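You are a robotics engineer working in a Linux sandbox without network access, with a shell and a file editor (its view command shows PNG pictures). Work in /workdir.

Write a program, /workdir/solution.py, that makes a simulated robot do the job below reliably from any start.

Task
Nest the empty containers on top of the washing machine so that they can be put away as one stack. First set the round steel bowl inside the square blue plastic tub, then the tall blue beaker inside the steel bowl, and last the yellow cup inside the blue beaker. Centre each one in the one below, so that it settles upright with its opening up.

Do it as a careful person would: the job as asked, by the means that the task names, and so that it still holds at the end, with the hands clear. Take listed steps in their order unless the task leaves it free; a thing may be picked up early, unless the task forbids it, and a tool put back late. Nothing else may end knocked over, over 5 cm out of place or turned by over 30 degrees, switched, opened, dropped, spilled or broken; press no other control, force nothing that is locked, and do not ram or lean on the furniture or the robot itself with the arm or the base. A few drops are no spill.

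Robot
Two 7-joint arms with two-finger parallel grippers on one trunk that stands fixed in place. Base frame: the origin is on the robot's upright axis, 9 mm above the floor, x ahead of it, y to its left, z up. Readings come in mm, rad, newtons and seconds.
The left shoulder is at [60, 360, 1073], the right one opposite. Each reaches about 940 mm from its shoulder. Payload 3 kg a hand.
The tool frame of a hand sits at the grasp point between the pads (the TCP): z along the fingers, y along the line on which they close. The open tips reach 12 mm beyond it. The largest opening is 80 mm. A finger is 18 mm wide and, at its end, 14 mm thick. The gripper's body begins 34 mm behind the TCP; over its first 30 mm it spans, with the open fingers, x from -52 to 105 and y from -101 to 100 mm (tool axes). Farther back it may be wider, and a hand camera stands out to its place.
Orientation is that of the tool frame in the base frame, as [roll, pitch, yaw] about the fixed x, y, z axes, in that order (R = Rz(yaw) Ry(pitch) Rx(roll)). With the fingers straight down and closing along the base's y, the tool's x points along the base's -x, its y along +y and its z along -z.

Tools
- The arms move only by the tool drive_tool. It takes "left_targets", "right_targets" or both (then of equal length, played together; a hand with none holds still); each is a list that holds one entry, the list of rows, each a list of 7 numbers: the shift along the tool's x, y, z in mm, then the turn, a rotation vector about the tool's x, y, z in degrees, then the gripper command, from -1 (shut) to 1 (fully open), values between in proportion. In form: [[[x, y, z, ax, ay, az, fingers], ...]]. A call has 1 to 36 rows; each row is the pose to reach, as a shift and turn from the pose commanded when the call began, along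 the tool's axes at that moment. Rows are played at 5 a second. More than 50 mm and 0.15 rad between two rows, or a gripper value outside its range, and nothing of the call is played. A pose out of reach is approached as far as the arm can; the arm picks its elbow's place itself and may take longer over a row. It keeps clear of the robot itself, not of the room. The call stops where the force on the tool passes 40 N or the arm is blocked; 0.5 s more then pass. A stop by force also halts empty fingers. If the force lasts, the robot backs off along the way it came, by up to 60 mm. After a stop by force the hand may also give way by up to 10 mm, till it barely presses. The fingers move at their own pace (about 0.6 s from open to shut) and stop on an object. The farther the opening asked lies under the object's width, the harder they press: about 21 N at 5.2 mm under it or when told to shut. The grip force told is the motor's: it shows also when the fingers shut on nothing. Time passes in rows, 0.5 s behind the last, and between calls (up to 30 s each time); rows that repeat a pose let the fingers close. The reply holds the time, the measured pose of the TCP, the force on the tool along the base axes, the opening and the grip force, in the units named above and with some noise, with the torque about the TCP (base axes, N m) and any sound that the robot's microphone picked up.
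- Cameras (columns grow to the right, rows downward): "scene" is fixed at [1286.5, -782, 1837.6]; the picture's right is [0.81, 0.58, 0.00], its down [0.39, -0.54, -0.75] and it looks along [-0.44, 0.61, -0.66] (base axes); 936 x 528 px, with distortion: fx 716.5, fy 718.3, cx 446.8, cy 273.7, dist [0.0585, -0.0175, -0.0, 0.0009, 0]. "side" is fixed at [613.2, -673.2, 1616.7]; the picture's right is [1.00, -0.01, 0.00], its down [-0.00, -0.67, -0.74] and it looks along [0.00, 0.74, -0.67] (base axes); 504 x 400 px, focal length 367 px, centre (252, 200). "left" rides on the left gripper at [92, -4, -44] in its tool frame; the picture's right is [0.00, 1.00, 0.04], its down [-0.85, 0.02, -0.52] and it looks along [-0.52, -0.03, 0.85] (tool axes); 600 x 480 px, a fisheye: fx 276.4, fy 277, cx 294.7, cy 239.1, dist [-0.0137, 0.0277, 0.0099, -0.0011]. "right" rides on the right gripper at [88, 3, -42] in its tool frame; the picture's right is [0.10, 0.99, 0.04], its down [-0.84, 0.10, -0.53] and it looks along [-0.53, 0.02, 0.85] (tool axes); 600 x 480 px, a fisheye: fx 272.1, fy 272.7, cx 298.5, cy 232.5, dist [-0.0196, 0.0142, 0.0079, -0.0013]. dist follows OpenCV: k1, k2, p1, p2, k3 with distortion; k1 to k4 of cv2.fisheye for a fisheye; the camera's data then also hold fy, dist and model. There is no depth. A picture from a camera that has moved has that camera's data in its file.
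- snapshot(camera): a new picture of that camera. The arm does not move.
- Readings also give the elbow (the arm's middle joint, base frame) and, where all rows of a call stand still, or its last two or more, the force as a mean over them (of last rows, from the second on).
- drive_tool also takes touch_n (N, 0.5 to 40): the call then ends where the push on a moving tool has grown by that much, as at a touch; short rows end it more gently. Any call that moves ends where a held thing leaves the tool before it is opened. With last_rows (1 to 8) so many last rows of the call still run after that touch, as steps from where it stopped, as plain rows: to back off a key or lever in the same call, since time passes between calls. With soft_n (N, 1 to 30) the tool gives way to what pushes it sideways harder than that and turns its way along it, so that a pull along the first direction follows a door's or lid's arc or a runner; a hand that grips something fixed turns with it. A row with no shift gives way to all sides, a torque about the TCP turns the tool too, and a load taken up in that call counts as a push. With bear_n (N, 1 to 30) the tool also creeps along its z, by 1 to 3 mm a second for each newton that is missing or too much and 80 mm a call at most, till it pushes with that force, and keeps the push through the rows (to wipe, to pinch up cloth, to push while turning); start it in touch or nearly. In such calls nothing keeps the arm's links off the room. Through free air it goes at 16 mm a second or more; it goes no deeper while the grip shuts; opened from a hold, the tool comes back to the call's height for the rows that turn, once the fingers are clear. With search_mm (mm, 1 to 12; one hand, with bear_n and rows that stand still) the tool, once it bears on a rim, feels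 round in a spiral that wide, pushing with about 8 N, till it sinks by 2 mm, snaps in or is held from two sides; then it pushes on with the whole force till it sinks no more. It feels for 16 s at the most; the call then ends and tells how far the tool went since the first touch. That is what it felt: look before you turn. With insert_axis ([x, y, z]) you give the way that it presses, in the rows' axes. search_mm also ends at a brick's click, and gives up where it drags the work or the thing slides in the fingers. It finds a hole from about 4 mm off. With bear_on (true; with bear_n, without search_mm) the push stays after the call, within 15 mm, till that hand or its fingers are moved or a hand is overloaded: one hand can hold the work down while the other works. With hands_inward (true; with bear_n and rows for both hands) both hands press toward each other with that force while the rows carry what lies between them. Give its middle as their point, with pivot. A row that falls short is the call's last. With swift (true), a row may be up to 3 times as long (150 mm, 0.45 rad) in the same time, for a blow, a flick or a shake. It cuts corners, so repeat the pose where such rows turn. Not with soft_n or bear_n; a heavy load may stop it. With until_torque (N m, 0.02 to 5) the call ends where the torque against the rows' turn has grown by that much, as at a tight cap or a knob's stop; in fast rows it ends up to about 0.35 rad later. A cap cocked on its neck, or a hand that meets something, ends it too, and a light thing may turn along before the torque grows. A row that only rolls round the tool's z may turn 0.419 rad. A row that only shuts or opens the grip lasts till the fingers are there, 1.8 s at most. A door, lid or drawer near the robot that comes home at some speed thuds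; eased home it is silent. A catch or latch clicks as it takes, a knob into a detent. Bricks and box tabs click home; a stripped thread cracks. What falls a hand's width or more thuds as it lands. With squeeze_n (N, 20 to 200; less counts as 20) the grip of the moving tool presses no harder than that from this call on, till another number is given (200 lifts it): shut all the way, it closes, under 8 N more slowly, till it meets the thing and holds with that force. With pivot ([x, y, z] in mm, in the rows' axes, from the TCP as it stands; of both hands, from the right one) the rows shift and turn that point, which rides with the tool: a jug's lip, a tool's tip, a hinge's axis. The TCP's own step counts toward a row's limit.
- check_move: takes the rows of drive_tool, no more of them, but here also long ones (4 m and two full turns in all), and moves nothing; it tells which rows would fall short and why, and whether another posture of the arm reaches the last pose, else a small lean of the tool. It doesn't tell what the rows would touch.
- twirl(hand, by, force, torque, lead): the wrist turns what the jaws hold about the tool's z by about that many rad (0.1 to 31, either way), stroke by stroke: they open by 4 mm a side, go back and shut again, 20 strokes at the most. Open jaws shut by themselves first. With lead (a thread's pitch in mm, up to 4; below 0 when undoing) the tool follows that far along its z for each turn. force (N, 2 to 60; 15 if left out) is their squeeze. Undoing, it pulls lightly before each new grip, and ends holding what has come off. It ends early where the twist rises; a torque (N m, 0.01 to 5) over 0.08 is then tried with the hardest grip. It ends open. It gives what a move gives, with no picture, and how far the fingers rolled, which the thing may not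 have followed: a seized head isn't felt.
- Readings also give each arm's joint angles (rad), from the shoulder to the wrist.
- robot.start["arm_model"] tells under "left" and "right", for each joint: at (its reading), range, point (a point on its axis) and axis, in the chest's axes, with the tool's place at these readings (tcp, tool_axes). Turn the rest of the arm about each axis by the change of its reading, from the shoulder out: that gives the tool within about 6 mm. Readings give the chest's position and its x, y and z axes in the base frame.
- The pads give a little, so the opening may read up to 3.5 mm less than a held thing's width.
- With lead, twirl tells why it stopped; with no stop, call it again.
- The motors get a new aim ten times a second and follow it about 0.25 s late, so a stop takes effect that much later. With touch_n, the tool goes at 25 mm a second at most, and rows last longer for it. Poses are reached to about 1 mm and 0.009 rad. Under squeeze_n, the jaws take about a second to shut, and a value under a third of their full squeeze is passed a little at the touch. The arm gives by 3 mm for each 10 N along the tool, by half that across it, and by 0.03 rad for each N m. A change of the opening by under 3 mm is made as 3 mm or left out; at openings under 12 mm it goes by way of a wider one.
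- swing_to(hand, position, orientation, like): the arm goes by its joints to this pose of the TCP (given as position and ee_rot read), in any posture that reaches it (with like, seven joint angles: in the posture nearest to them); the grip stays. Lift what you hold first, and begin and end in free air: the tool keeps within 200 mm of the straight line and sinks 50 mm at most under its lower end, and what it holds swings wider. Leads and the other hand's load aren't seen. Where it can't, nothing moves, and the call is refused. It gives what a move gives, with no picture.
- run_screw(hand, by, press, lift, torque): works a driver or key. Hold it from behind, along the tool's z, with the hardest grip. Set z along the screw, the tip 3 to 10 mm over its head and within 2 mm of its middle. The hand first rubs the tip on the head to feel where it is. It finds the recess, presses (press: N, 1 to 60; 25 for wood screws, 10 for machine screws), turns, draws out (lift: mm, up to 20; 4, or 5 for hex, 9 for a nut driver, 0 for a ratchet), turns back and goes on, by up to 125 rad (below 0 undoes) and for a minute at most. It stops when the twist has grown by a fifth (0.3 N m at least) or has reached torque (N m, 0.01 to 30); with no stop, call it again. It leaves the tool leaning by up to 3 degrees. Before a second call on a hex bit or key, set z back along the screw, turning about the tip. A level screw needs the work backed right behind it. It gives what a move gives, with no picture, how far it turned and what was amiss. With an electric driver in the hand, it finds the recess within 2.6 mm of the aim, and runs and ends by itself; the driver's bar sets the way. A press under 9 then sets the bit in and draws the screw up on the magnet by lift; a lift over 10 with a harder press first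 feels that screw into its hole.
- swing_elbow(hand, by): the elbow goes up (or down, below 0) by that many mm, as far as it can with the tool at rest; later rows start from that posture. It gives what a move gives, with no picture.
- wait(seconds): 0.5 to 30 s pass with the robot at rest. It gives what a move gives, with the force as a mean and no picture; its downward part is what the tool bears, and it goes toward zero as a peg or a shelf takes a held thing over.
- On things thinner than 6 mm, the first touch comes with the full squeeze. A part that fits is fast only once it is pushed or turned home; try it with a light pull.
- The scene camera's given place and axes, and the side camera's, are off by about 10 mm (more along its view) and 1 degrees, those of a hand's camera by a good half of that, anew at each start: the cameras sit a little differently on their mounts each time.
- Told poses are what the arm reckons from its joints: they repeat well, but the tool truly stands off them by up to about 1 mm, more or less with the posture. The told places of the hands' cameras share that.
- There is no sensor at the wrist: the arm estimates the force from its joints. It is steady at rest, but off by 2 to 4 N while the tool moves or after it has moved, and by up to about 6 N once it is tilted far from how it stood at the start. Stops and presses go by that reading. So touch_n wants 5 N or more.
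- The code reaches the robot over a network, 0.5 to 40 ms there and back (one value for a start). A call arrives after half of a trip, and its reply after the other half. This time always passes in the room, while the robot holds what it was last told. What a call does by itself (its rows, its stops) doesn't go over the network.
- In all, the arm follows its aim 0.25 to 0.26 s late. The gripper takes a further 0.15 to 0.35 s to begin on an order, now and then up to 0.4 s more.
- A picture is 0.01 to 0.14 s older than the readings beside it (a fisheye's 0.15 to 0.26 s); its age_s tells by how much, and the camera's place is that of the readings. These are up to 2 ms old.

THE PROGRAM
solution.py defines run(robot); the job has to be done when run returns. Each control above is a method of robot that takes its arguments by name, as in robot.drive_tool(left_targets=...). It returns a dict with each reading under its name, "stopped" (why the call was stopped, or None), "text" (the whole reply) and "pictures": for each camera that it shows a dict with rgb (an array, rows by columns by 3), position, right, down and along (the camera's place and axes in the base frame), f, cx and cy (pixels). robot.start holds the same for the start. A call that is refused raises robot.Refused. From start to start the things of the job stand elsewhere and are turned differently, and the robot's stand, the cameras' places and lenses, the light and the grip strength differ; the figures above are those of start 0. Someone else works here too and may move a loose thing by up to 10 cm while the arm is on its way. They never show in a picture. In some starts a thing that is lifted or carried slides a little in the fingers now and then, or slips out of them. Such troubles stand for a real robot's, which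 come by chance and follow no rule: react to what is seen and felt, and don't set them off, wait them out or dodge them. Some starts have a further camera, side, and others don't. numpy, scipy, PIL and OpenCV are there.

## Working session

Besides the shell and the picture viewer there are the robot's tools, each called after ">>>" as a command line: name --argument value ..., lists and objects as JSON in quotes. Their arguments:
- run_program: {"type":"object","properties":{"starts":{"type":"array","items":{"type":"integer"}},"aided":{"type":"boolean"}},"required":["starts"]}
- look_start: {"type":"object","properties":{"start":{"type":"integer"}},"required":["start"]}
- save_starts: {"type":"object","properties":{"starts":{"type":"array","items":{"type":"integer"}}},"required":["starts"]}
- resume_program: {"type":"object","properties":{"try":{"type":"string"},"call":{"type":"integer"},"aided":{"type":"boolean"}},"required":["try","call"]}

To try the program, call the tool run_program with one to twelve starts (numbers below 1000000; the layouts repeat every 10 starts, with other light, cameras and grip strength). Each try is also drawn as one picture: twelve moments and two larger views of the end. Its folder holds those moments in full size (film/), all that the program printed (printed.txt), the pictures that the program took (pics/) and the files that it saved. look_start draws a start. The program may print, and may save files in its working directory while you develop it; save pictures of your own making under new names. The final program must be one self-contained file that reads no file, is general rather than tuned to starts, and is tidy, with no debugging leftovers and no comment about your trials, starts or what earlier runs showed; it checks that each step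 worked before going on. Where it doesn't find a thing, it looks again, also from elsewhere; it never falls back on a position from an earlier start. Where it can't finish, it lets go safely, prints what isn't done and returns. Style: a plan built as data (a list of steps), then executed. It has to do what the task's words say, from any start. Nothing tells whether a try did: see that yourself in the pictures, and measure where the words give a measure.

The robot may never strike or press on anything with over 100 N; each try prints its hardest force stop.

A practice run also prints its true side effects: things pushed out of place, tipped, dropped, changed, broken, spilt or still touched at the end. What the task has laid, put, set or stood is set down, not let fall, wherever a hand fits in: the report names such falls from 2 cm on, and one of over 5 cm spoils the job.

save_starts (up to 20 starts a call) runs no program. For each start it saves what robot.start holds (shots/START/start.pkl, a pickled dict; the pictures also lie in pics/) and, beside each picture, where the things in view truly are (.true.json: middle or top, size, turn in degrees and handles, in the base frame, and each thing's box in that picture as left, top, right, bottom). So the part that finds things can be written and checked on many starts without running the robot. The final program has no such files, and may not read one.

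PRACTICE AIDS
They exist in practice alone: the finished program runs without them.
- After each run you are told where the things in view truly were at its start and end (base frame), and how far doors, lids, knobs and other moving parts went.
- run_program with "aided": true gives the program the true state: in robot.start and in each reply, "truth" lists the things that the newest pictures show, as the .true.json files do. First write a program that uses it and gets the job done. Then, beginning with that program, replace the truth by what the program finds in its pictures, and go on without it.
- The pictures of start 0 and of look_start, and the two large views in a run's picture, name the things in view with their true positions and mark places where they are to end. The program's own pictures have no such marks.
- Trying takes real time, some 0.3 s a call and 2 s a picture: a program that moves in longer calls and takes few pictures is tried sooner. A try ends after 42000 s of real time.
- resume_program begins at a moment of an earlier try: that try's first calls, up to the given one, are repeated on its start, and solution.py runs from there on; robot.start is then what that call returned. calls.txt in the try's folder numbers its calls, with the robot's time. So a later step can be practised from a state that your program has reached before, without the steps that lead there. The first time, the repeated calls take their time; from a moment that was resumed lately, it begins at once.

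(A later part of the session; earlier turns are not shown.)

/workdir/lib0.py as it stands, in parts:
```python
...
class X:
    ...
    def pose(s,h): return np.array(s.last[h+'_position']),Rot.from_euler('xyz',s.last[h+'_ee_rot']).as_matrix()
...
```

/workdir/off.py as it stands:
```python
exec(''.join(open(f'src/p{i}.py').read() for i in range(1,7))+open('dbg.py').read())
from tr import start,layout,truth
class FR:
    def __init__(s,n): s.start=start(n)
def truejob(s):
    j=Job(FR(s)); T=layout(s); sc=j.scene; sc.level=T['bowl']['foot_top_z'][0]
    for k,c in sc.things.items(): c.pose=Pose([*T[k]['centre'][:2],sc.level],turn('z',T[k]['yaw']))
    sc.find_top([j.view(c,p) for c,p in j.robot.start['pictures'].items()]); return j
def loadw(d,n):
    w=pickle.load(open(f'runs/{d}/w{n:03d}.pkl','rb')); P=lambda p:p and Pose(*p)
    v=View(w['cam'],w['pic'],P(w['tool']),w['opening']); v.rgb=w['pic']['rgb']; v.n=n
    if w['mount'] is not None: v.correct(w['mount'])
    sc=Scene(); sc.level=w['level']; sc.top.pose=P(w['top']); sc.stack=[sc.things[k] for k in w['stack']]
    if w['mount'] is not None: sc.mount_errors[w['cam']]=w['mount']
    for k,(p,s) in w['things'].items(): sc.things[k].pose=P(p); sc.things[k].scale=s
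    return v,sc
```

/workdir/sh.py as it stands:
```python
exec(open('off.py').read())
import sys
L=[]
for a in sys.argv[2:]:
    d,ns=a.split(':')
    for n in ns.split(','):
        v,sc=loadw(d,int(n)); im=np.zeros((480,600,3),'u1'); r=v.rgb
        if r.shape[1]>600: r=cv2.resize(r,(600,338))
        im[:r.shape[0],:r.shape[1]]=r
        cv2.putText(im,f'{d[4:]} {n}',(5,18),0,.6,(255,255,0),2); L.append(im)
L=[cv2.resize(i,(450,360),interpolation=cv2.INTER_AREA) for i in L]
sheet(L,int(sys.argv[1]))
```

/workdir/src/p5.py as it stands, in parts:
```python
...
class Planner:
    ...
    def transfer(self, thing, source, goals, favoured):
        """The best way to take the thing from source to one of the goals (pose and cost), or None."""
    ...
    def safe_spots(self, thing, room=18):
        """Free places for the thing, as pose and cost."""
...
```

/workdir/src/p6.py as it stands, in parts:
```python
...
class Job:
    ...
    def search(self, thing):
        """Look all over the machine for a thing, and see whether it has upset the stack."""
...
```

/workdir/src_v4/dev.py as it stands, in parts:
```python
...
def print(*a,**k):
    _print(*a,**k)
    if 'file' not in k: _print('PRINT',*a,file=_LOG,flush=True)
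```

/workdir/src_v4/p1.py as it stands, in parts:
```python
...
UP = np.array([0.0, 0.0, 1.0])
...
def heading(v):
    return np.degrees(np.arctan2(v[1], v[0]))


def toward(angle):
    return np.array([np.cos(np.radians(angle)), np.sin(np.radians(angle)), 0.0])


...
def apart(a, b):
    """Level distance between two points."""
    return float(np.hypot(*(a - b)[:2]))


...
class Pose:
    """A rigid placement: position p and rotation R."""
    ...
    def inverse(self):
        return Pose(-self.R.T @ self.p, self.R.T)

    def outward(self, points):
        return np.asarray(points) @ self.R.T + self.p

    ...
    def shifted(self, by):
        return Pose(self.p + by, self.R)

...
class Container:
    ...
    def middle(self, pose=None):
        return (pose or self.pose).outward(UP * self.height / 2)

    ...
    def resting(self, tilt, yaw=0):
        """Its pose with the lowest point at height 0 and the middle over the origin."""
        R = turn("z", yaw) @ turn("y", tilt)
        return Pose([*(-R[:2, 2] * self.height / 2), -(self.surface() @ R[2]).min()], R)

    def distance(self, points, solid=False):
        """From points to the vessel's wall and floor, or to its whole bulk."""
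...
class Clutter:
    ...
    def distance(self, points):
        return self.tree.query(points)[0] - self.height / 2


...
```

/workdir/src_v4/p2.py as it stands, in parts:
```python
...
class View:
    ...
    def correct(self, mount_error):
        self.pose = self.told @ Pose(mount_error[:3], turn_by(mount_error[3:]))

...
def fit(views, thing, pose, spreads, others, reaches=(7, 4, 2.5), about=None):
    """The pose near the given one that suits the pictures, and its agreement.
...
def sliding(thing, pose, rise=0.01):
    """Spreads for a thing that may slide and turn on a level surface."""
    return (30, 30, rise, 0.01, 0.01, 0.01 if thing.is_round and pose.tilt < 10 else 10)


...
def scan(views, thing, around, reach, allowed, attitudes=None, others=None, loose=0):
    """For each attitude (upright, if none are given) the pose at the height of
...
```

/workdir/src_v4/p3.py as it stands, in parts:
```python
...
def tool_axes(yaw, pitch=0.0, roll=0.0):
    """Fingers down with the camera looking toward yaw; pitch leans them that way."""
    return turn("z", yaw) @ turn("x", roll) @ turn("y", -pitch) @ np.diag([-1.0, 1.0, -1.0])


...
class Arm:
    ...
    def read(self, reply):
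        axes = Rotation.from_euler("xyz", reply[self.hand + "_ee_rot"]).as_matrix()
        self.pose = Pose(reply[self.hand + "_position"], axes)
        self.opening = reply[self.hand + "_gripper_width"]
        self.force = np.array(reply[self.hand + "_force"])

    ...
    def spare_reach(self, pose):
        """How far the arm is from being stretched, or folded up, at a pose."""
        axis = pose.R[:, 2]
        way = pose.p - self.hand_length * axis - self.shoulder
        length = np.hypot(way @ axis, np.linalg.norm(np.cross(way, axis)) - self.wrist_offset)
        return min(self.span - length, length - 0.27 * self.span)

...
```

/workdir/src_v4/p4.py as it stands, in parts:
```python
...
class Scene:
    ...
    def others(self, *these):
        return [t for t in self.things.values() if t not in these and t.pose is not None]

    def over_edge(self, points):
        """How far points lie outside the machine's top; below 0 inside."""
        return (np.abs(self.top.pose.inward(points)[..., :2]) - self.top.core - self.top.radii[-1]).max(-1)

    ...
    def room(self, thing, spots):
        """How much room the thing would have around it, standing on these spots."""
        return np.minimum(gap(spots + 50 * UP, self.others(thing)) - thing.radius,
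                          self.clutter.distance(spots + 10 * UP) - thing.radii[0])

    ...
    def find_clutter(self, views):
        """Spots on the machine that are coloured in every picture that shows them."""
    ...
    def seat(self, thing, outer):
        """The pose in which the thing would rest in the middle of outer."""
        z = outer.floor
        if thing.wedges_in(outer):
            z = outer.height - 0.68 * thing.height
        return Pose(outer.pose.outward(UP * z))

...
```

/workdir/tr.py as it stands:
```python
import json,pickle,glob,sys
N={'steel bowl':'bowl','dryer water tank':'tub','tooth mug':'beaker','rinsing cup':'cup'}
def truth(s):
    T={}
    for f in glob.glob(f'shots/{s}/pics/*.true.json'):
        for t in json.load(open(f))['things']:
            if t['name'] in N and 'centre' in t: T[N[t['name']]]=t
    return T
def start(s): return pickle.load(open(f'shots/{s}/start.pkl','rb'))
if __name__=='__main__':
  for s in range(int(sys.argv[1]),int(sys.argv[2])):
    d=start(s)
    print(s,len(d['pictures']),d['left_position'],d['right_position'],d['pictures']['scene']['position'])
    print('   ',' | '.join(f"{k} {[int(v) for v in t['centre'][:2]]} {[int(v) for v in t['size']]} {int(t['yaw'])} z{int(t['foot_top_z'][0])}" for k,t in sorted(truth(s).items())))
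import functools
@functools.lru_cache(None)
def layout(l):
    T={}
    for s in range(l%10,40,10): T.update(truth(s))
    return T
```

>>> run_program --starts '[1,3,5,9]'

```text
start 1: the program ran to its end; ended at 781 s after 272 calls; force stops 0; side effects: tooth mug tipped; capsule on the floor; dryer cup was pushed out of place; capsule was pushed out of place; picture: runs/016_start1/film.png
truly, at the start (base frame, mm): steel bowl middle [845.0, -31.0, 883.0], turned 71.0 degrees; dryer cup top [744.0, 154.0, 859.0], turned 50.0 degrees; tooth mug middle [771.0, 326.0, 902.0], turned 66.0 degrees; soda bowl top [845.0, -31.0, 859.0], turned 71.0 degrees; rinsing cup middle [552.0, 157.0, 892.0], turned -1.0 degrees; tooth mug top [771.0, 326.0, 860.0], turned 66.0 degrees; toothpaste tube middle [577.0, 706.0, 1366.0], turned -37.0 degrees; serum pump bottle middle [525.0, 742.0, 1329.0], turned -40.0 degrees; serum pump bottle pump middle [523.0, 739.0, 1394.0], slid to -0.0 (shut 0.0, open 12.0); lip balm jar middle [470.0, 785.0, 1303.0], turned -42.0 degrees; lip balm jar lid middle [470.0, 785.0, 1313.0], turned -42.0 degrees; dryer water tank middle [744.0, 154.0, 890.0], turned 50.0 degrees; washing machine programme dial middle [637.0, -26.0, 767.0], turned to -0.0 degrees (shut 0.0, open 240.0)
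truly, at the end (base frame, mm): steel bowl middle [705.0, 193.0, 887.0], turned 45.0 degrees; dryer cup top [706.0, 195.0, 859.0], turned 36.0 degrees; tooth mug middle [705.0, 187.0, 914.0], turned -109.0 degrees; soda bowl top [705.0, 193.0, 863.0], turned 45.0 degrees; rinsing cup middle [552.0, 157.0, 892.0], turned -1.0 degrees; tooth mug top [726.0, 212.0, 887.0], turned -109.0 degrees; serum pump bottle middle [525.0, 742.0, 1329.0], turned -40.0 degrees; lip balm jar middle [470.0, 785.0, 1303.0], turned -42.0 degrees; lip balm jar lid middle [470.0, 785.0, 1313.0], turned -42.0 degrees; toothpaste tube middle [577.0, 706.0, 1366.0], turned -37.0 degrees; serum pump bottle pump middle [523.0, 739.0, 1394.0], slid to -0.0 (shut 0.0, open 12.0); basin tap lever middle [501.0, 804.0, 998.0], turned to -0.0 degrees (shut 0.0, open 22.0); cough syrup bottle middle [340.0, 888.0, 1337.0], turned -18.0 degrees; baby oil bottle middle [302.0, 911.0, 1326.0], turned -23.0 degrees; cough syrup bottle cap middle [340.0, 888.0, 1380.0], turned -18.0 degrees; basin plug middle [573.0, 789.0, 865.0], turned -28.0 degrees
truly, parts that move: serum pump bottle pump slides from 0 (shut) to 12 (open) mm: -0 at the start, -0 to -0 on the way, -0 at the end; washing machine programme dial turns from 0 (shut) to 240 (open) degrees: -0 at the start, -0 to -0 on the way, -0 at the end; basin tap lever turns from 0 (shut) to 22 (open) degrees: -0 at the start, -0 to -0 on the way, -0 at the end; washing machine detergent drawer slides from 0 (shut) to 240 (open) mm: 0 at the start, 0 to 0 on the way, 0 at the end
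bowl: test
FOUND bowl [781.7  56.1  26.8] 0 0 tubgap 71
beaker: test
FOUND beaker [788.  333.1  47.8] 0 0 tubgap 72
beaker: test
FOUND beaker [812.  309.2  28.9] 87 32 tubgap 78
beaker: test
FOUND beaker [693.3 254.9  43.1] 92 34 tubgap -26
beaker: it is not where it was
FOUND beaker [691.9 254.3  44.9] 95 33 tubgap -24
beaker: it is not where it was
FOUND beaker [700.3 258.9  32. ] 78 34 tubgap -27
beaker: no hand reaches it
FOUND beaker [692.4 253.7  45.2] 95 33 tubgap -24
beaker: it is not where it was
FOUND beaker [691.6 252.7  46.8] 98 33 tubgap -22
beaker: it is not where it was
FOUND beaker [691.3 253.4  46.6] 97 33 tubgap -22
beaker: it is not where it was
Giving up: the beaker or the tub is not on the machine any more. Not done: [('nest', {'inner': 'beaker', 'outer': 'bowl'}), ('nest', {'inner': 'cup', 'outer': 'beaker'}), ('clear', {})]

start 3: the program ran to its end; ended at 461 s after 134 calls; force stops 0; side effects: none; picture: runs/016_start3/film.png
truly, at the start (base frame, mm): steel bowl middle [869.0, -105.0, 884.0], turned 2.0 degrees; dryer cup top [717.0, 89.0, 860.0], turned 156.0 degrees; tooth mug middle [832.0, 328.0, 904.0], turned -124.0 degrees; soda bowl top [869.0, -105.0, 860.0], turned 2.0 degrees; rinsing cup middle [548.0, 274.0, 894.0], turned -145.0 degrees; tooth mug top [832.0, 328.0, 861.0], turned -124.0 degrees; toothpaste tube middle [590.0, 647.0, 1367.0], turned -43.0 degrees; basin tap lever middle [523.0, 752.0, 1000.0], turned to -0.0 degrees (shut 0.0, open 22.0)
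truly, at the end (base frame, mm): steel bowl middle [914.0, -23.0, 884.0], turned 1.0 degrees; dryer cup top [717.0, 89.0, 860.0], turned 156.0 degrees; tooth mug middle [832.0, 328.0, 904.0], turned -124.0 degrees; soda bowl top [914.0, -23.0, 860.0], turned 1.0 degrees; rinsing cup middle [548.0, 274.0, 894.0], turned -145.0 degrees; tooth mug top [832.0, 328.0, 861.0], turned -124.0 degrees; basin tap lever middle [523.0, 752.0, 1000.0], turned to -0.0 degrees (shut 0.0, open 22.0); toothpaste tube middle [590.0, 647.0, 1367.0], turned -43.0 degrees; basin plug middle [607.0, 676.0, 867.0], turned -9.0 degrees; cleaning cloth middle [428.0, 840.0, 869.0], its own corners [[332.0, 785.0, 830.0], [361.0, 861.0, 857.0], [545.0, 862.0, 869.0], [423.0, 796.0, 882.0]], 23% lying open; right shower door middle [120.0, 903.0, 1183.0], turned to 26.6 degrees (shut 0.0, open 36.0)
truly, parts that move: basin tap lever turns from 0 (shut) to 22 (open) degrees: -0 at the start, -0 to -0 on the way, -0 at the end; right shower door turns from 0 (shut) to 36 (open) degrees: 26.6 at the start, 26.6 to 26.6 on the way, 26.6 at the end; washing machine programme dial turns from 0 (shut) to 240 (open) degrees: -0 at the start, -0 to -0 on the way, -0 at the end; sensor soap dispenser power button slides from 0 (shut) to 3 (open) mm: -0 at the start, -0 to -0 on the way, -0 at the end; washing machine detergent drawer slides from 0 (shut) to 240 (open) mm: 0 at the start, 0 to 0 on the way, 0 at the end; washing machine start button slides from 0 (shut) to 3 (open) mm: -0 at the start, -0 to -0 on the way, -0 at the end; electric toothbrush button slides from 0 (shut) to 3 (open) mm: -0 at the start, -0 to -0 on the way, -0 at the end
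bowl: no hand reaches it
FOUND bowl [913.2 -22.7  28. ] 0 0 tubgap 150
bowl: no hand reaches it
FOUND bowl [913.4 -22.5  28.4] 0 0 tubgap 150
bowl: no hand reaches it
FOUND bowl [913.1 -22.8  28.6] 0 0 tubgap 150
bowl: no hand reaches it
FOUND bowl [913.1 -22.2  28.8] 0 0 tubgap 149
bowl: no hand reaches it
FOUND bowl [913.5 -22.5  28.4] 0 0 tubgap 150
bowl: no hand reaches it
FOUND bowl [913.2 -22.5  28.5] 0 0 tubgap 150
bowl: no hand reaches it
FOUND bowl [913.3 -22.6  28.2] 0 0 tubgap 150
bowl: no hand reaches it
FOUND bowl [913.3 -22.6  28.3] 0 0 tubgap 150
bowl: no hand reaches it
FOUND bowl [913.5 -22.6  28.4] 0 0 tubgap 150
bowl: no hand reaches it
FOUND bowl [912.8 -22.7  29.2] 0 0 tubgap 149
bowl: no hand reaches it
FOUND bowl [913.  -22.7  29. ] 0 0 tubgap 150
bowl: no hand reaches it
FOUND bowl [913.  -22.8  29.1] 0 0 tubgap 149
bowl: no hand reaches it
FOUND bowl [913.5 -22.5  28. ] 0 0 tubgap 150
bowl: no hand reaches it
FOUND bowl [913.5 -22.7  28.4] 0 0 tubgap 150
Giving up: the bowl would not settle in the tub. Not done: [('nest', {'inner': 'bowl', 'outer': 'tub'}), ('nest', {'inner': 'beaker', 'outer': 'bowl'}), ('nest', {'inner': 'cup', 'outer': 'beaker'}), ('clear', {})]

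start 5: the program ran to its end; ended at 322 s after 125 calls; force stops 0; side effects: tooth mug tipped; dryer cup was pushed out of place; picture: runs/016_start5/film.png
truly, at the start (base frame, mm): steel bowl middle [765.0, -159.0, 871.0], turned 30.0 degrees; dryer cup top [856.0, 134.0, 847.0], turned 12.0 degrees; tooth mug middle [686.0, 82.0, 890.0], turned -112.0 degrees; soda bowl top [765.0, -159.0, 847.0], turned 30.0 degrees; rinsing cup middle [568.0, 4.0, 880.0], turned 24.0 degrees; tooth mug top [686.0, 82.0, 848.0], turned -112.0 degrees; dryer water tank middle [856.0, 134.0, 878.0], turned 12.0 degrees; toothpaste tube middle [689.0, 596.0, 1354.0], turned -49.0 degrees
truly, at the end (base frame, mm): steel bowl middle [845.0, 197.0, 875.0], turned -35.0 degrees; dryer cup top [846.0, 196.0, 847.0], turned -1.0 degrees; tooth mug middle [835.0, 202.0, 904.0], turned 10.0 degrees; soda bowl top [845.0, 197.0, 851.0], turned -35.0 degrees; rinsing cup middle [568.0, 4.0, 880.0], turned 24.0 degrees; tooth mug top [800.0, 198.0, 926.0], turned 10.0 degrees; serum pump bottle middle [646.0, 642.0, 1317.0], turned -52.0 degrees; toothpaste tube middle [689.0, 596.0, 1354.0], turned -49.0 degrees; basin tap lever middle [635.0, 708.0, 986.0], turned to -0.0 degrees (shut 0.0, open 22.0)
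truly, parts that move: washing machine detergent drawer slides from 0 (shut) to 240 (open) mm: 0 at the start, 0 to 0 on the way, 0 at the end; washing machine programme dial turns from 0 (shut) to 240 (open) degrees: -0 at the start, -0 to -0 on the way, -0 at the end; washer water valve turns from -90 (shut) to 0 (open) degrees: 0 at the start, 0 to 0 on the way, 0 at the end; washing machine start button slides from 0 (shut) to 3 (open) mm: -0 at the start, -0 to -0 on the way, -0 at the end; sensor soap dispenser power button slides from 0 (shut) to 3 (open) mm: -0 at the start, -0 to -0 on the way, -0 at the end; basin tap lever turns from 0 (shut) to 22 (open) degrees: -0 at the start, -0 to -0 on the way, -0 at the end
bowl: test
FOUND bowl [839.8  31.7  26.6] 0 0 tubgap 80
beaker: test
FOUND beaker [786.2  53.   48. ] 0 0 tubgap 60
beaker: test
Giving up: the beaker or the tub is not on the machine any more. Not done: [('nest', {'inner': 'beaker', 'outer': 'bowl'}), ('nest', {'inner': 'cup', 'outer': 'beaker'}), ('clear', {})]

start 9: the program ran to its end; ended at 741 s after 229 calls; force stops 0; side effects: tooth mug tipped; picture: runs/016_start9/film.png
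truly, at the start (base frame, mm): steel bowl middle [757.0, -124.0, 888.0], turned -88.0 degrees; dryer cup top [650.0, 192.0, 864.0], turned -123.0 degrees; tooth mug middle [762.0, 378.0, 907.0], turned -34.0 degrees; soda bowl top [757.0, -124.0, 864.0], turned -88.0 degrees; rinsing cup middle [608.0, -5.0, 897.0], turned 7.0 degrees; tooth mug top [762.0, 378.0, 865.0], turned -34.0 degrees; washing machine programme dial middle [577.0, -84.0, 772.0], turned to -0.0 degrees (shut 0.0, open 240.0); dryer water tank middle [650.0, 192.0, 895.0], turned -123.0 degrees
truly, at the end (base frame, mm): steel bowl middle [621.0, 215.0, 892.0], turned -52.0 degrees; dryer cup top [619.0, 218.0, 864.0], turned -131.0 degrees; tooth mug middle [906.0, 254.0, 890.0], turned 168.0 degrees; soda bowl top [621.0, 215.0, 868.0], turned -52.0 degrees; rinsing cup middle [608.0, -5.0, 897.0], turned 7.0 degrees; tooth mug top [897.0, 212.0, 888.0], turned 168.0 degrees; basin tap lever middle [522.0, 755.0, 1003.0], turned to -0.0 degrees (shut 0.0, open 22.0); dryer water tank middle [619.0, 218.0, 895.0], turned -131.0 degrees; basin plug middle [608.0, 745.0, 870.0], turned -6.0 degrees
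truly, parts that move: washing machine programme dial turns from 0 (shut) to 240 (open) degrees: -0 at the start, -0 to -0 on the way, -0 at the end; basin tap lever turns from 0 (shut) to 22 (open) degrees: -0 at the start, -0 to -0 on the way, -0 at the end; washing machine detergent drawer slides from 0 (shut) to 240 (open) mm: 0 at the start, 0 to 0 on the way, 0 at the end; washing machine start button slides from 0 (shut) to 3 (open) mm: -0 at the start, -0 to -0 on the way, -0 at the end; sensor soap dispenser power button slides from 0 (shut) to 3 (open) mm: -0 at the start, -0 to -0 on the way, -0 at the end; washer water valve turns from -90 (shut) to 0 (open) degrees: 0 at the start, 0 to 0 on the way, 0 at the end
bowl: test
FOUND bowl [711.   86.7  28.9] 0 0 tubgap 70
beaker: test
FOUND beaker [796.8 192.3  47.9] 0 0 tubgap 70
beaker: stopped in row 5 (left hand): the held thing left the tool; the commanded pose is now the measured one
FOUND beaker [906.2 255.   29.6] 88 78 tubgap 178
beaker: no hand reaches it
FOUND beaker [905.4 254.8  30.5] 91 76 tubgap 177
beaker: no hand reaches it
FOUND beaker [906.1 255.6  29.5] 87 79 tubgap 178
beaker: no hand reaches it
FOUND beaker [905.9 255.5  29.5] 87 79 tubgap 177
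beaker: no hand reaches it
FOUND beaker [906.1 255.5  29.3] 87 79 tubgap 178
beaker: no hand reaches it
FOUND beaker [905.8 255.2  29.8] 87 78 tubgap 177
beaker: no hand reaches it
FOUND beaker [905.9 255.4  29.8] 87 79 tubgap 177
beaker: no hand reaches it
FOUND beaker [905.7 255.5  29.6] 87 79 tubgap 177
beaker: no hand reaches it
FOUND beaker [906.  255.4  29.5] 87 78 tubgap 178
beaker: no hand reaches it
FOUND beaker [906.  255.5  29.6] 87 78 tubgap 178
beaker: no hand reaches it
FOUND beaker [906.2 255.6  28.3] 87 79 tubgap 178
beaker: no hand reaches it
FOUND beaker [905.9 255.2  29.3] 88 78 tubgap 177
beaker: no hand reaches it
FOUND beaker [906.2 255.4  29.1] 87 79 tubgap 178
Giving up: the beaker would not settle in the bowl. Not done: [('nest', {'inner': 'beaker', 'outer': 'bowl'}), ('nest', {'inner': 'cup', 'outer': 'beaker'}), ('clear', {})]
```

```bash
cd /workdir && export OMP_NUM_THREADS=1 OPENBLAS_NUM_THREADS=1; nproc; cat > t12.py <<'EOF'
exec(open('off.py').read())
from multiprocessing import Pool
D=['009_start1','009_start2','009_start3','009_start4','009_start5','010_start16','009_start7','014_start8','010_start9','010_start20']
def job(d):
    s=int(d[9:]); l=[l for l in open(f'runs/{d}/log.txt') if l.startswith('CAL')][0]; ns=eval(l.split('True ')[1].split(']')[0]+']')
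    v,sc=loadw(d,ns[-1]+1); vs=[loadw(d,n)[0] for n in ns]; m=np.array(eval('['+l.split('[')[2].split(']')[0]+']'))
    for w in vs: w.correct(m)
    j=Job(FR(s)); j.scene=j.planner.scene=sc; sc.find_clutter(vs); return j
def one(d):
    j=job(d); sc=j.scene; out=d[9:].rjust(3)
    for a,b in (('bowl','tub'),('beaker','bowl'),('cup','beaker')):
        t,o=sc.things[a],sc.things[b]; p0=t.pose; out+=f' | {a} '
        for r in (50,100):
          for h in range(0,360,30):
            t.pose=p0.shifted(r*toward(h))
            if sc.over_edge(t.pose.p)>-t.radii[0] or sc.room(t,t.pose.p)<2: out+=' '; continue
            P=j.planner; w=P.transfer(t,t.pose,[(sc.seat(t,o),0)],None)
            out+=('.' if w.cost<25 else ':') if w else 's' if P.transfer(t,t.pose,P.safe_spots(t)[:8],None) else 'X'
          out+='/'
        t.pose=sc.seat(t,o); sc.stack.append(t)
    return out
if __name__=='__main__':
  with Pool(2) as P:
    for o in P.imap(one,D): print(o,flush=True)
EOF
time python3 t12.py; grep -B14 -A1 "left the tool" runs/016_start9/log.txt | grep -E "^t[0-9]|HOLD" | cut -c1-130
```

```text
1
  1 | bowl ............/XX.   .     / | beaker   ...... .. /  ......  ../ | cup  ......  .../  ....    . /
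  2 | bowl  ........   / XX....     / | beaker ............/...    ...../ | cup     ..    ../    .     . /
  3 | bowl ..........  / XX.  ...   / | beaker ............/.  ........ / | cup ..      ..../..      ..../
  4 | bowl ........   ./..   ..     / | beaker  .......... /     .....  / | cup ............/........  ../
  5 | bowl s.........ss/ss....    ss/ | beaker ............/  ..... ... / | cup .....      ./.....      ./
 16 | bowl  ........   / ......     / | beaker ......... ../....  ..   ./ | cup ......   .../   ...    ../
  7 | bowl ............/.     ....../ | beaker .........   /...    .    / | cup  .......... / ...  .  .. /
  8 | bowl ............/ X.......   / | beaker ...    ...  /..      .   / | cup ..       .../ .          /
  9 | bowl .......  .../......    ../ | beaker ............/....  ....../ | cup ......    ../..  .      ./
 20 | bowl ............/...  ..  .  / | beaker ..      ..../        ..../ | cup ....      ../ ..        ./
t254.9 left n22  at [ 797.5  192.4 1029.9] tw 1 lean 8 w 79.6 F [0.2 0.6 1.2] 
t256.1 left n3  at [ 796.6  191.9 1008.3] tw 1 lean 8 w 79.6 F [0.1 0.  0.2] 
t257.5 left n4  at [796.6 192.8 974.5] tw 1 lean 8 w 79.6 F [-0.2 -0.3  2.3] 
t260.5 left n12 {'touch_n': 6} at [795.3 192.7 939.5] tw 1 lean 8 w 79.6 F [-1.9 -0.7 -0.1] 
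t262.4 left n2  at [795.6 192.8 939.9] tw 1 lean 8 w 64.6 F [-0.6 -0.1  0.7] 
t264.4 left n8  at [ 795.9  192.6 1008.1] tw 1 lean 8 w 0.0 F [0.9 0.7 1.2] stopped in row 5 (left hand): the held thing left the 
t265.3 left n2  at [ 795.8  192.6 1007.9] tw 1 lean 8 w 0.0 F [0.7 1.1 0.8] 
real	3m26.109s
user	6m24.438s
sys	0m0.695s
```

```bash
cd /workdir && export OMP_NUM_THREADS=1 OPENBLAS_NUM_THREADS=1; cat > t13.py <<'EOF'
__name__='x'; exec(open('t12.py').read())
j=job('009_start3'); sc=j.scene; t=sc.things['bowl']; a=j.arms[1]
print(a.span,a.hand_length,a.wrist_offset,a.shoulder)
for lean in (0,15,25,35,45,55):
    print(lean,[max(x for x in range(600,1100,2) if a.spare_reach(Pose([a.shoulder[0]+x,a.shoulder[1],sc.level+h],tool_axes(0,lean)))>6) for h in (30,50,80)])
for d in ('009_start1','009_start2','009_start3','014_start8'):
    j=job(d); sc=j.scene; t=sc.things['bowl']; print(d,[[round(min(apart(t.pose.p+100*toward(h),a.shoulder) for a in j.arms)),round(-sc.over_edge(t.pose.p+100*toward(h)))] for h in (0,30,60)])
    c=sc.top.pose.outward(np.array([[x*266,y*253,0] for x in (1,-1) for y in (1,-1)])); print('corners',[round(min(apart(q,a.shoulder) for a in j.arms)) for q in c])
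EOF
python3 t13.py
```

```text
719.3219054110668 206.97778 88.01194614828151 [  60.  -359.9 1073. ]
0 [800, 800, 796]
15 [850, 850, 850]
25 [878, 880, 880]
35 [900, 902, 902]
45 [914, 916, 918]
55 [918, 922, 926]
009_start1 [[943, 41], [936, 83], [889, 134]]
corners [431, 738, 842, 1129]
009_start2 [[950, -10], [944, 36], [914, 88]]
corners [536, 823, 803, 1230]
009_start3 [[944, -1], [946, 44], [924, 96]]
corners [424, 733, 754, 1122]
014_start8 [[930, 29], [932, 74], [911, 125]]
corners [446, 763, 784, 1149]
```

```bash
cd /workdir && export OMP_NUM_THREADS=1 OPENBLAS_NUM_THREADS=1; grep -nE "PRINT DROP|search" runs/016_start{1,5}/log.txt | cut -c1-130; tail -62 runs/016_start5/log.txt | grep -E "tub|scan" | cut -c1-150
```

```text
runs/016_start1/log.txt:105:PRINT DROP bowl [802.8  72.2  82. ]
runs/016_start1/log.txt:126:   search (., (v20, v21, v22), bowl) -> True 4.0s
runs/016_start1/log.txt:524:PRINT DROP beaker [771.1 325.5  77.7]
runs/016_start1/log.txt:544:   search (., (v36, v37, v38), beaker) -> True 4.3s
runs/016_start1/log.txt:565:PRINT DROP beaker [754.  272.6  77.7]
runs/016_start1/log.txt:585:   search (., (v42, v43, v44), beaker) -> True 4.5s
runs/016_start1/log.txt:687:PRINT DROP beaker [735.8 216.   77.8]
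runs/016_start1/log.txt:731:   search (., (v61, v62, v63), beaker) -> True 14.9s
runs/016_start1/log.txt:782:   search (., (v65, v66, v67), beaker) -> True 15.4s
runs/016_start1/log.txt:833:   search (., (v69, v70, v71), beaker) -> True 14.9s
runs/016_start1/log.txt:879:   search (., (v72, v73, v74), beaker) -> True 14.8s
runs/016_start1/log.txt:930:   search (., (v76, v77, v78), beaker) -> True 14.7s
runs/016_start1/log.txt:981:   search (., (v80, v81, v82), beaker) -> True 15.5s
runs/016_start1/log.txt:1032:   search (., (v84, v85, v86), beaker) -> False 14.7s
runs/016_start1/log.txt:1072:   search (., (v87, v88, v89), beaker) -> False 14.9s
runs/016_start1/log.txt:1113:   search (., (v90, v91, v92), beaker) -> False 16.5s
runs/016_start5/log.txt:198:PRINT DROP bowl [847.3  47.6  83.1]
runs/016_start5/log.txt:219:   search (., (v15, v16, v17), bowl) -> True 4.7s
runs/016_start5/log.txt:307:PRINT DROP beaker [785.7  54.4  78.5]
runs/016_start5/log.txt:327:   search (., (v32, v33, v34), beaker) -> True 4.2s
runs/016_start5/log.txt:348:PRINT DROP beaker [813.3 118.9  82.2]
runs/016_start5/log.txt:392:   search (., (v38, v39, v40), beaker) -> False 15.3s
runs/016_start5/log.txt:432:   search (., (v41, v42, v43), beaker) -> False 14.9s
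runs/016_start5/log.txt:472:   search (., (v44, v45, v46), beaker) -> False 15.5s
   scan ((v41, v42, v43), beaker, [847.  196.8 865.4], 110) -> (P[799.  276.2 907.6] tilt 96.0, 0.26) 2.1s
   scan ((v41, v42, v43), beaker, [847.  196.8 883.4], 110) -> (P[827.7 153.1 959.1] tilt 120.0, 0.24) 2.2s
   scan ((v41, v42, v43), beaker, [847.  196.8 901.4], 110) -> (P[811.7 129.1 977.1] tilt 120.0, 0.24) 2.1s
   fit ((v44), tub, P[845.5 196.8 841.4] tilt 0.0) -> (P[845.6 196.7 841.5] tilt 0.0, 0.85) 0.0s
   scan ((v44, v45, v46), beaker, [838.8  65.8 841.8], 370) -> (P[ 919.  -188.9  870.9] tilt 88.0, 0.23) 3.7s
   scan ((v44, v45, v46), beaker, [847.  196.8 849.4], 110) -> (P[807.  191.5 875.6] tilt 72.0, 0.31) 2.2s
   scan ((v44, v45, v46), beaker, [847.  196.8 865.4], 110) -> (P[799.  191.5 891.6] tilt 72.0, 0.30) 2.2s
   scan ((v44, v45, v46), beaker, [847.  196.8 883.4], 110) -> (P[799.  210.1 909.6] tilt 72.0, 0.24) 2.1s
   scan ((v44, v45, v46), beaker, [847.  196.8 901.4], 110) -> (P[807.  218.1 927.6] tilt 72.0, 0.24) 2.1s
PRINT Giving up: the beaker or the tub is not on the machine any more. Not done: [('nest', {'inner': 'beaker', 'outer': 'bowl'}), ('nest', {'inner': '
```

```bash
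cd /workdir && python3 sh.py 3 016_start1:61,62,63 016_start5:38,39,40
```

```text
(no output)
```

View /workdir/pics/a.png

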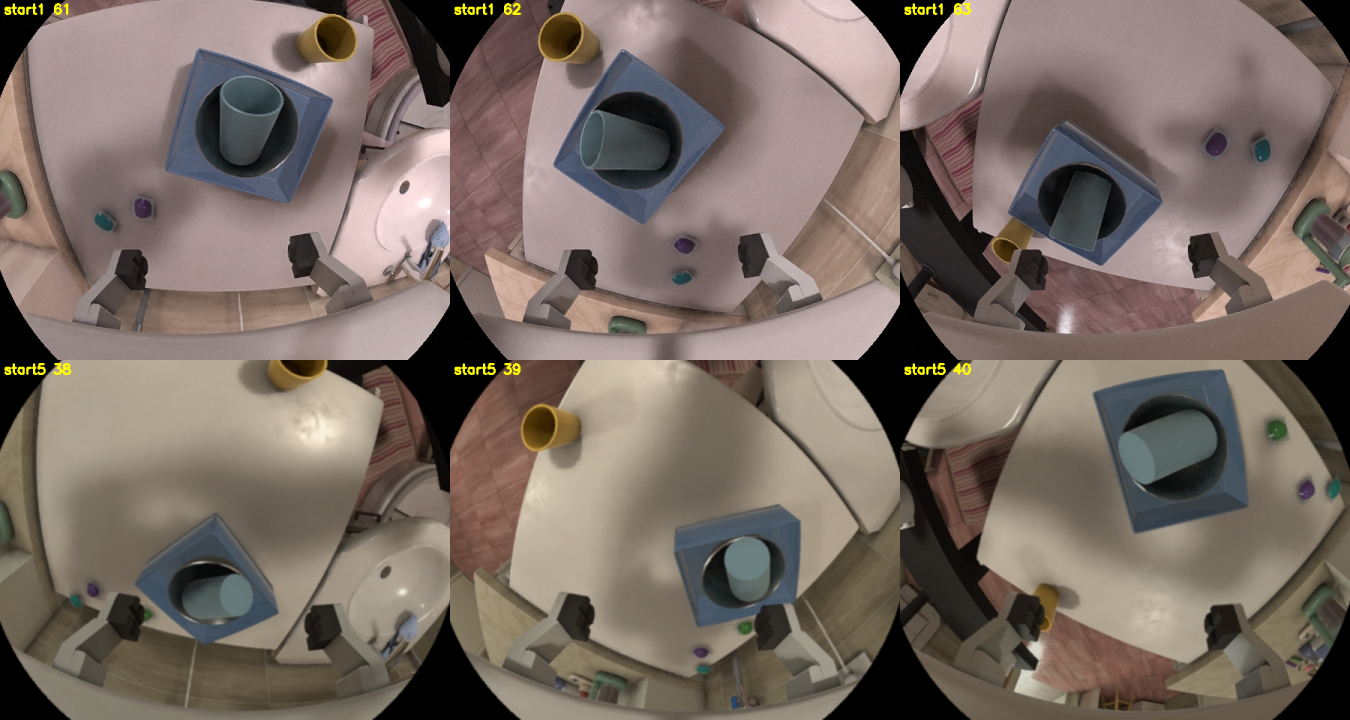

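```bash
cd /workdir && export OMP_NUM_THREADS=1 OPENBLAS_NUM_THREADS=1; cat > t14.py <<'EOF'
exec(open('off.py').read())
np.set_printoptions(precision=1,suppress=True,linewidth=200)
for d,n in (('016_start1',61),('016_start1',84),('016_start5',38),('016_start5',41)):
    vs=[loadw(d,n+i)[0] for i in range(3)]; sc=loadw(d,n+3)[1]; t=sc.things['beaker']; tub=sc.stack[0]; others=sc.others(t)
    askew = [t.resting(0)] + [t.resting(k, a) for k in range(24, 130, 24) for a in range(0, 360, 30)]
    for hue in (None,(-.4,1.4,-.6)):
        t.hue=hue and np.float32(hue); o=''
        for z in (8,24):
            R=scan(vs,t,tub.pose.p+z*UP,110,lambda s: tub.distance(s, solid=True) < 30, askew)[:5]
            F=[fit(vs,t,p,(15,)*6,others,(10,7,4,2.5)) for p,_ in R]; p,sh=max(F,key=merit)
            o+=f' | {R[0][1]:.2f} {np.round([f[1] for f in F],2).tolist()} {t.middle(p)} {p.tilt:.0f} {heading(p.R[:,2]):.0f}'
        print(d,n,hue,o)
EOF
python3 t14.py
```

```text
016_start1 61 None  | 0.43 [0.42, 0.48, 0.37, 0.47, 0.46] [710.9 194.5 916. ] 71 -128 | 0.41 [0.48, 0.38, 0.52, 0.48, 0.43] [708.2 197.6 920.4] 63 -124
016_start1 61 (-0.4, 1.4, -0.6)  | 0.27 [0.55, 0.63, 0.96, 0.3, 0.39] [705.4 186.5 915.3] 51 -131 | 0.25 [0.45, 0.26, 0.92, 0.33, 0.44] [705.5 186.5 915.3] 51 -131
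016_start1 84 None  | 0.43 [0.49, 0.37, 0.46, 0.48, 0.55] [704.6 180.8 905.2] 86 -122 | 0.38 [0.44, 0.43, 0.58, 0.39, 0.34] [709.7 196.2 919.4] 63 -126
016_start1 84 (-0.4, 1.4, -0.6)  | 0.30 [0.49, 0.5, 0.62, 0.47, 0.36] [704.2 183.4 916. ] 134 54 | 0.25 [0.48, 0.46, 0.37, 0.41, 0.38] [705.5 185.4 913.8] 105 -118
016_start5 38 None  | 0.42 [0.98, 0.34, 0.48, 0.3, 0.42] [835.3 203.6 902.3] 122 7 | 0.39 [0.31, 0.44, 0.34, 0.97, 0.34] [835.3 203.6 902.3] 122 7
016_start5 38 (-0.4, 1.4, -0.6)  | 0.42 [0.97, 0.3, 0.25, 0.39, 0.08] [835.3 203.6 902.3] 122 7 | 0.31 [0.3, 0.97, 0.27, 0.72, 0.43] [835.2 203.6 902.3] 122 7
016_start5 41 None  | 0.38 [0.24, 0.29, 0.37, 0.25, 0.17] [828.4 262.3 887.8] 98 3 | 0.39 [0.31, 0.24, 0.52, 0.42, 0.33] [833.5 200.7 907.8] 119 4
016_start5 41 (-0.4, 1.4, -0.6)  | 0.35 [0.91, 0.29, 0.34, 0.38, 0.23] [835.1 203.4 903.1] 122 7 | 0.31 [0.33, 0.92, 0.24, 0.12, 0.37] [835.1 203.3 903.1] 122 7
```

```bash
cd /workdir && export OMP_NUM_THREADS=1 OPENBLAS_NUM_THREADS=1; cat > t15.py <<'EOF'
exec(open('off.py').read())
import re
np.set_printoptions(precision=1,suppress=True,linewidth=200)
T={16:(741,128,905),8:(666,113,903),22:(767,8,901),23:(720,87,912),24:(560,640,901),25:(860,134,898)}
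for s,tr_ in T.items():
    d=f'015_start{s}'; L=open(f'runs/{d}/log.txt').read()
    a,b=map(int,re.search(r'sunken \(., \(v(\d+), v(\d+)\), beaker',L).groups()); c=int(re.findall(r'HOLD cup v(\d+)',L)[-1])
    for ns in ((a,b),(c,)):
        vs=[loadw(d,n)[0] for n in ns]; sc=loadw(d,b+1)[1]; t=sc.things['beaker']; o=''
        if len(ns)==1: v0,s0=loadw(d,c-1); sc.things['cup'].pose=vs[0].tool@v0.tool.inverse()@loadw(d,c)[1].things['cup'].pose
        for hue in ((-1.3,.5,.8),(-.4,1.4,-.6)):
            t.hue=np.float32(hue); R=[fit(vs,t,t.pose.shifted(dd),sliding(t,t.pose,3 if len(ns)>1 else .01),sc.others(t)) for dd in ([0,0,0],[3,0,0],[-3,0,0],[0,3,0],[0,-3,0])]
            E=np.array([t.middle(p)-tr_ for p,_ in R]); o+=f' | {np.mean([r[1] for r in R]):.2f} {E.mean(0)} sd {E.std(0)}'
        print(s,len(ns),o)
EOF
python3 t15.py
```

```text
16 2  | 0.79 [ 0.2 -0.7 -0.1] sd [0. 0. 0.] | 0.79 [ 0.2 -0.7 -0.1] sd [0. 0. 0.]
16 1  | 0.84 [-0.4 -0.6 -0. ] sd [0. 0. 0.] | 0.84 [-0.4 -0.6 -0. ] sd [0. 0. 0.]
8 2  | 0.89 [-3.  -1.7  0.2] sd [0. 0. 0.] | 0.89 [-3.  -1.7  0.2] sd [0. 0. 0.]
8 1  | 0.97 [-3.  -1.7  0.1] sd [0. 0. 0.] | 0.97 [-3.  -1.7  0.1] sd [0. 0. 0.]
22 2  | 0.79 [-2.5 -0.1 -0. ] sd [0. 0. 0.] | 0.80 [-2.5  0.  -0. ] sd [0. 0. 0.]
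22 1  | 0.80 [-3.1 -0.  -0. ] sd [0. 0. 0.] | 0.83 [-3.1  0.  -0. ] sd [0. 0. 0.]
23 2  | 0.77 [-1.7  0.2 -1.2] sd [0. 0. 0.] | 0.79 [-1.7  0.2 -1.2] sd [0. 0. 0.]
23 1  | 0.84 [-2.1  0.5 -1.2] sd [0. 0. 0.] | 0.84 [-2.1  0.5 -1.2] sd [0. 0. 0.]
24 2  | 0.90 [-0.6  0.   1.6] sd [0. 0. 0.] | 0.92 [-0.6  0.   1.6] sd [0. 0. 0.]
24 1  | 0.81 [-0.9 -0.5  1.6] sd [0.1 0.  0. ] | 0.84 [-0.9 -0.5  1.6] sd [0. 0. 0.]
25 2  | 0.86 [-0.9 -1.3  0.5] sd [0. 0. 0.] | 0.86 [-0.9 -1.2  0.6] sd [0. 0. 0.]
25 1  | 0.78 [-0.6 -0.9  0.6] sd [0. 0. 0.] | 0.78 [-0.6 -0.9  0.6] sd [0. 0. 0.]
```

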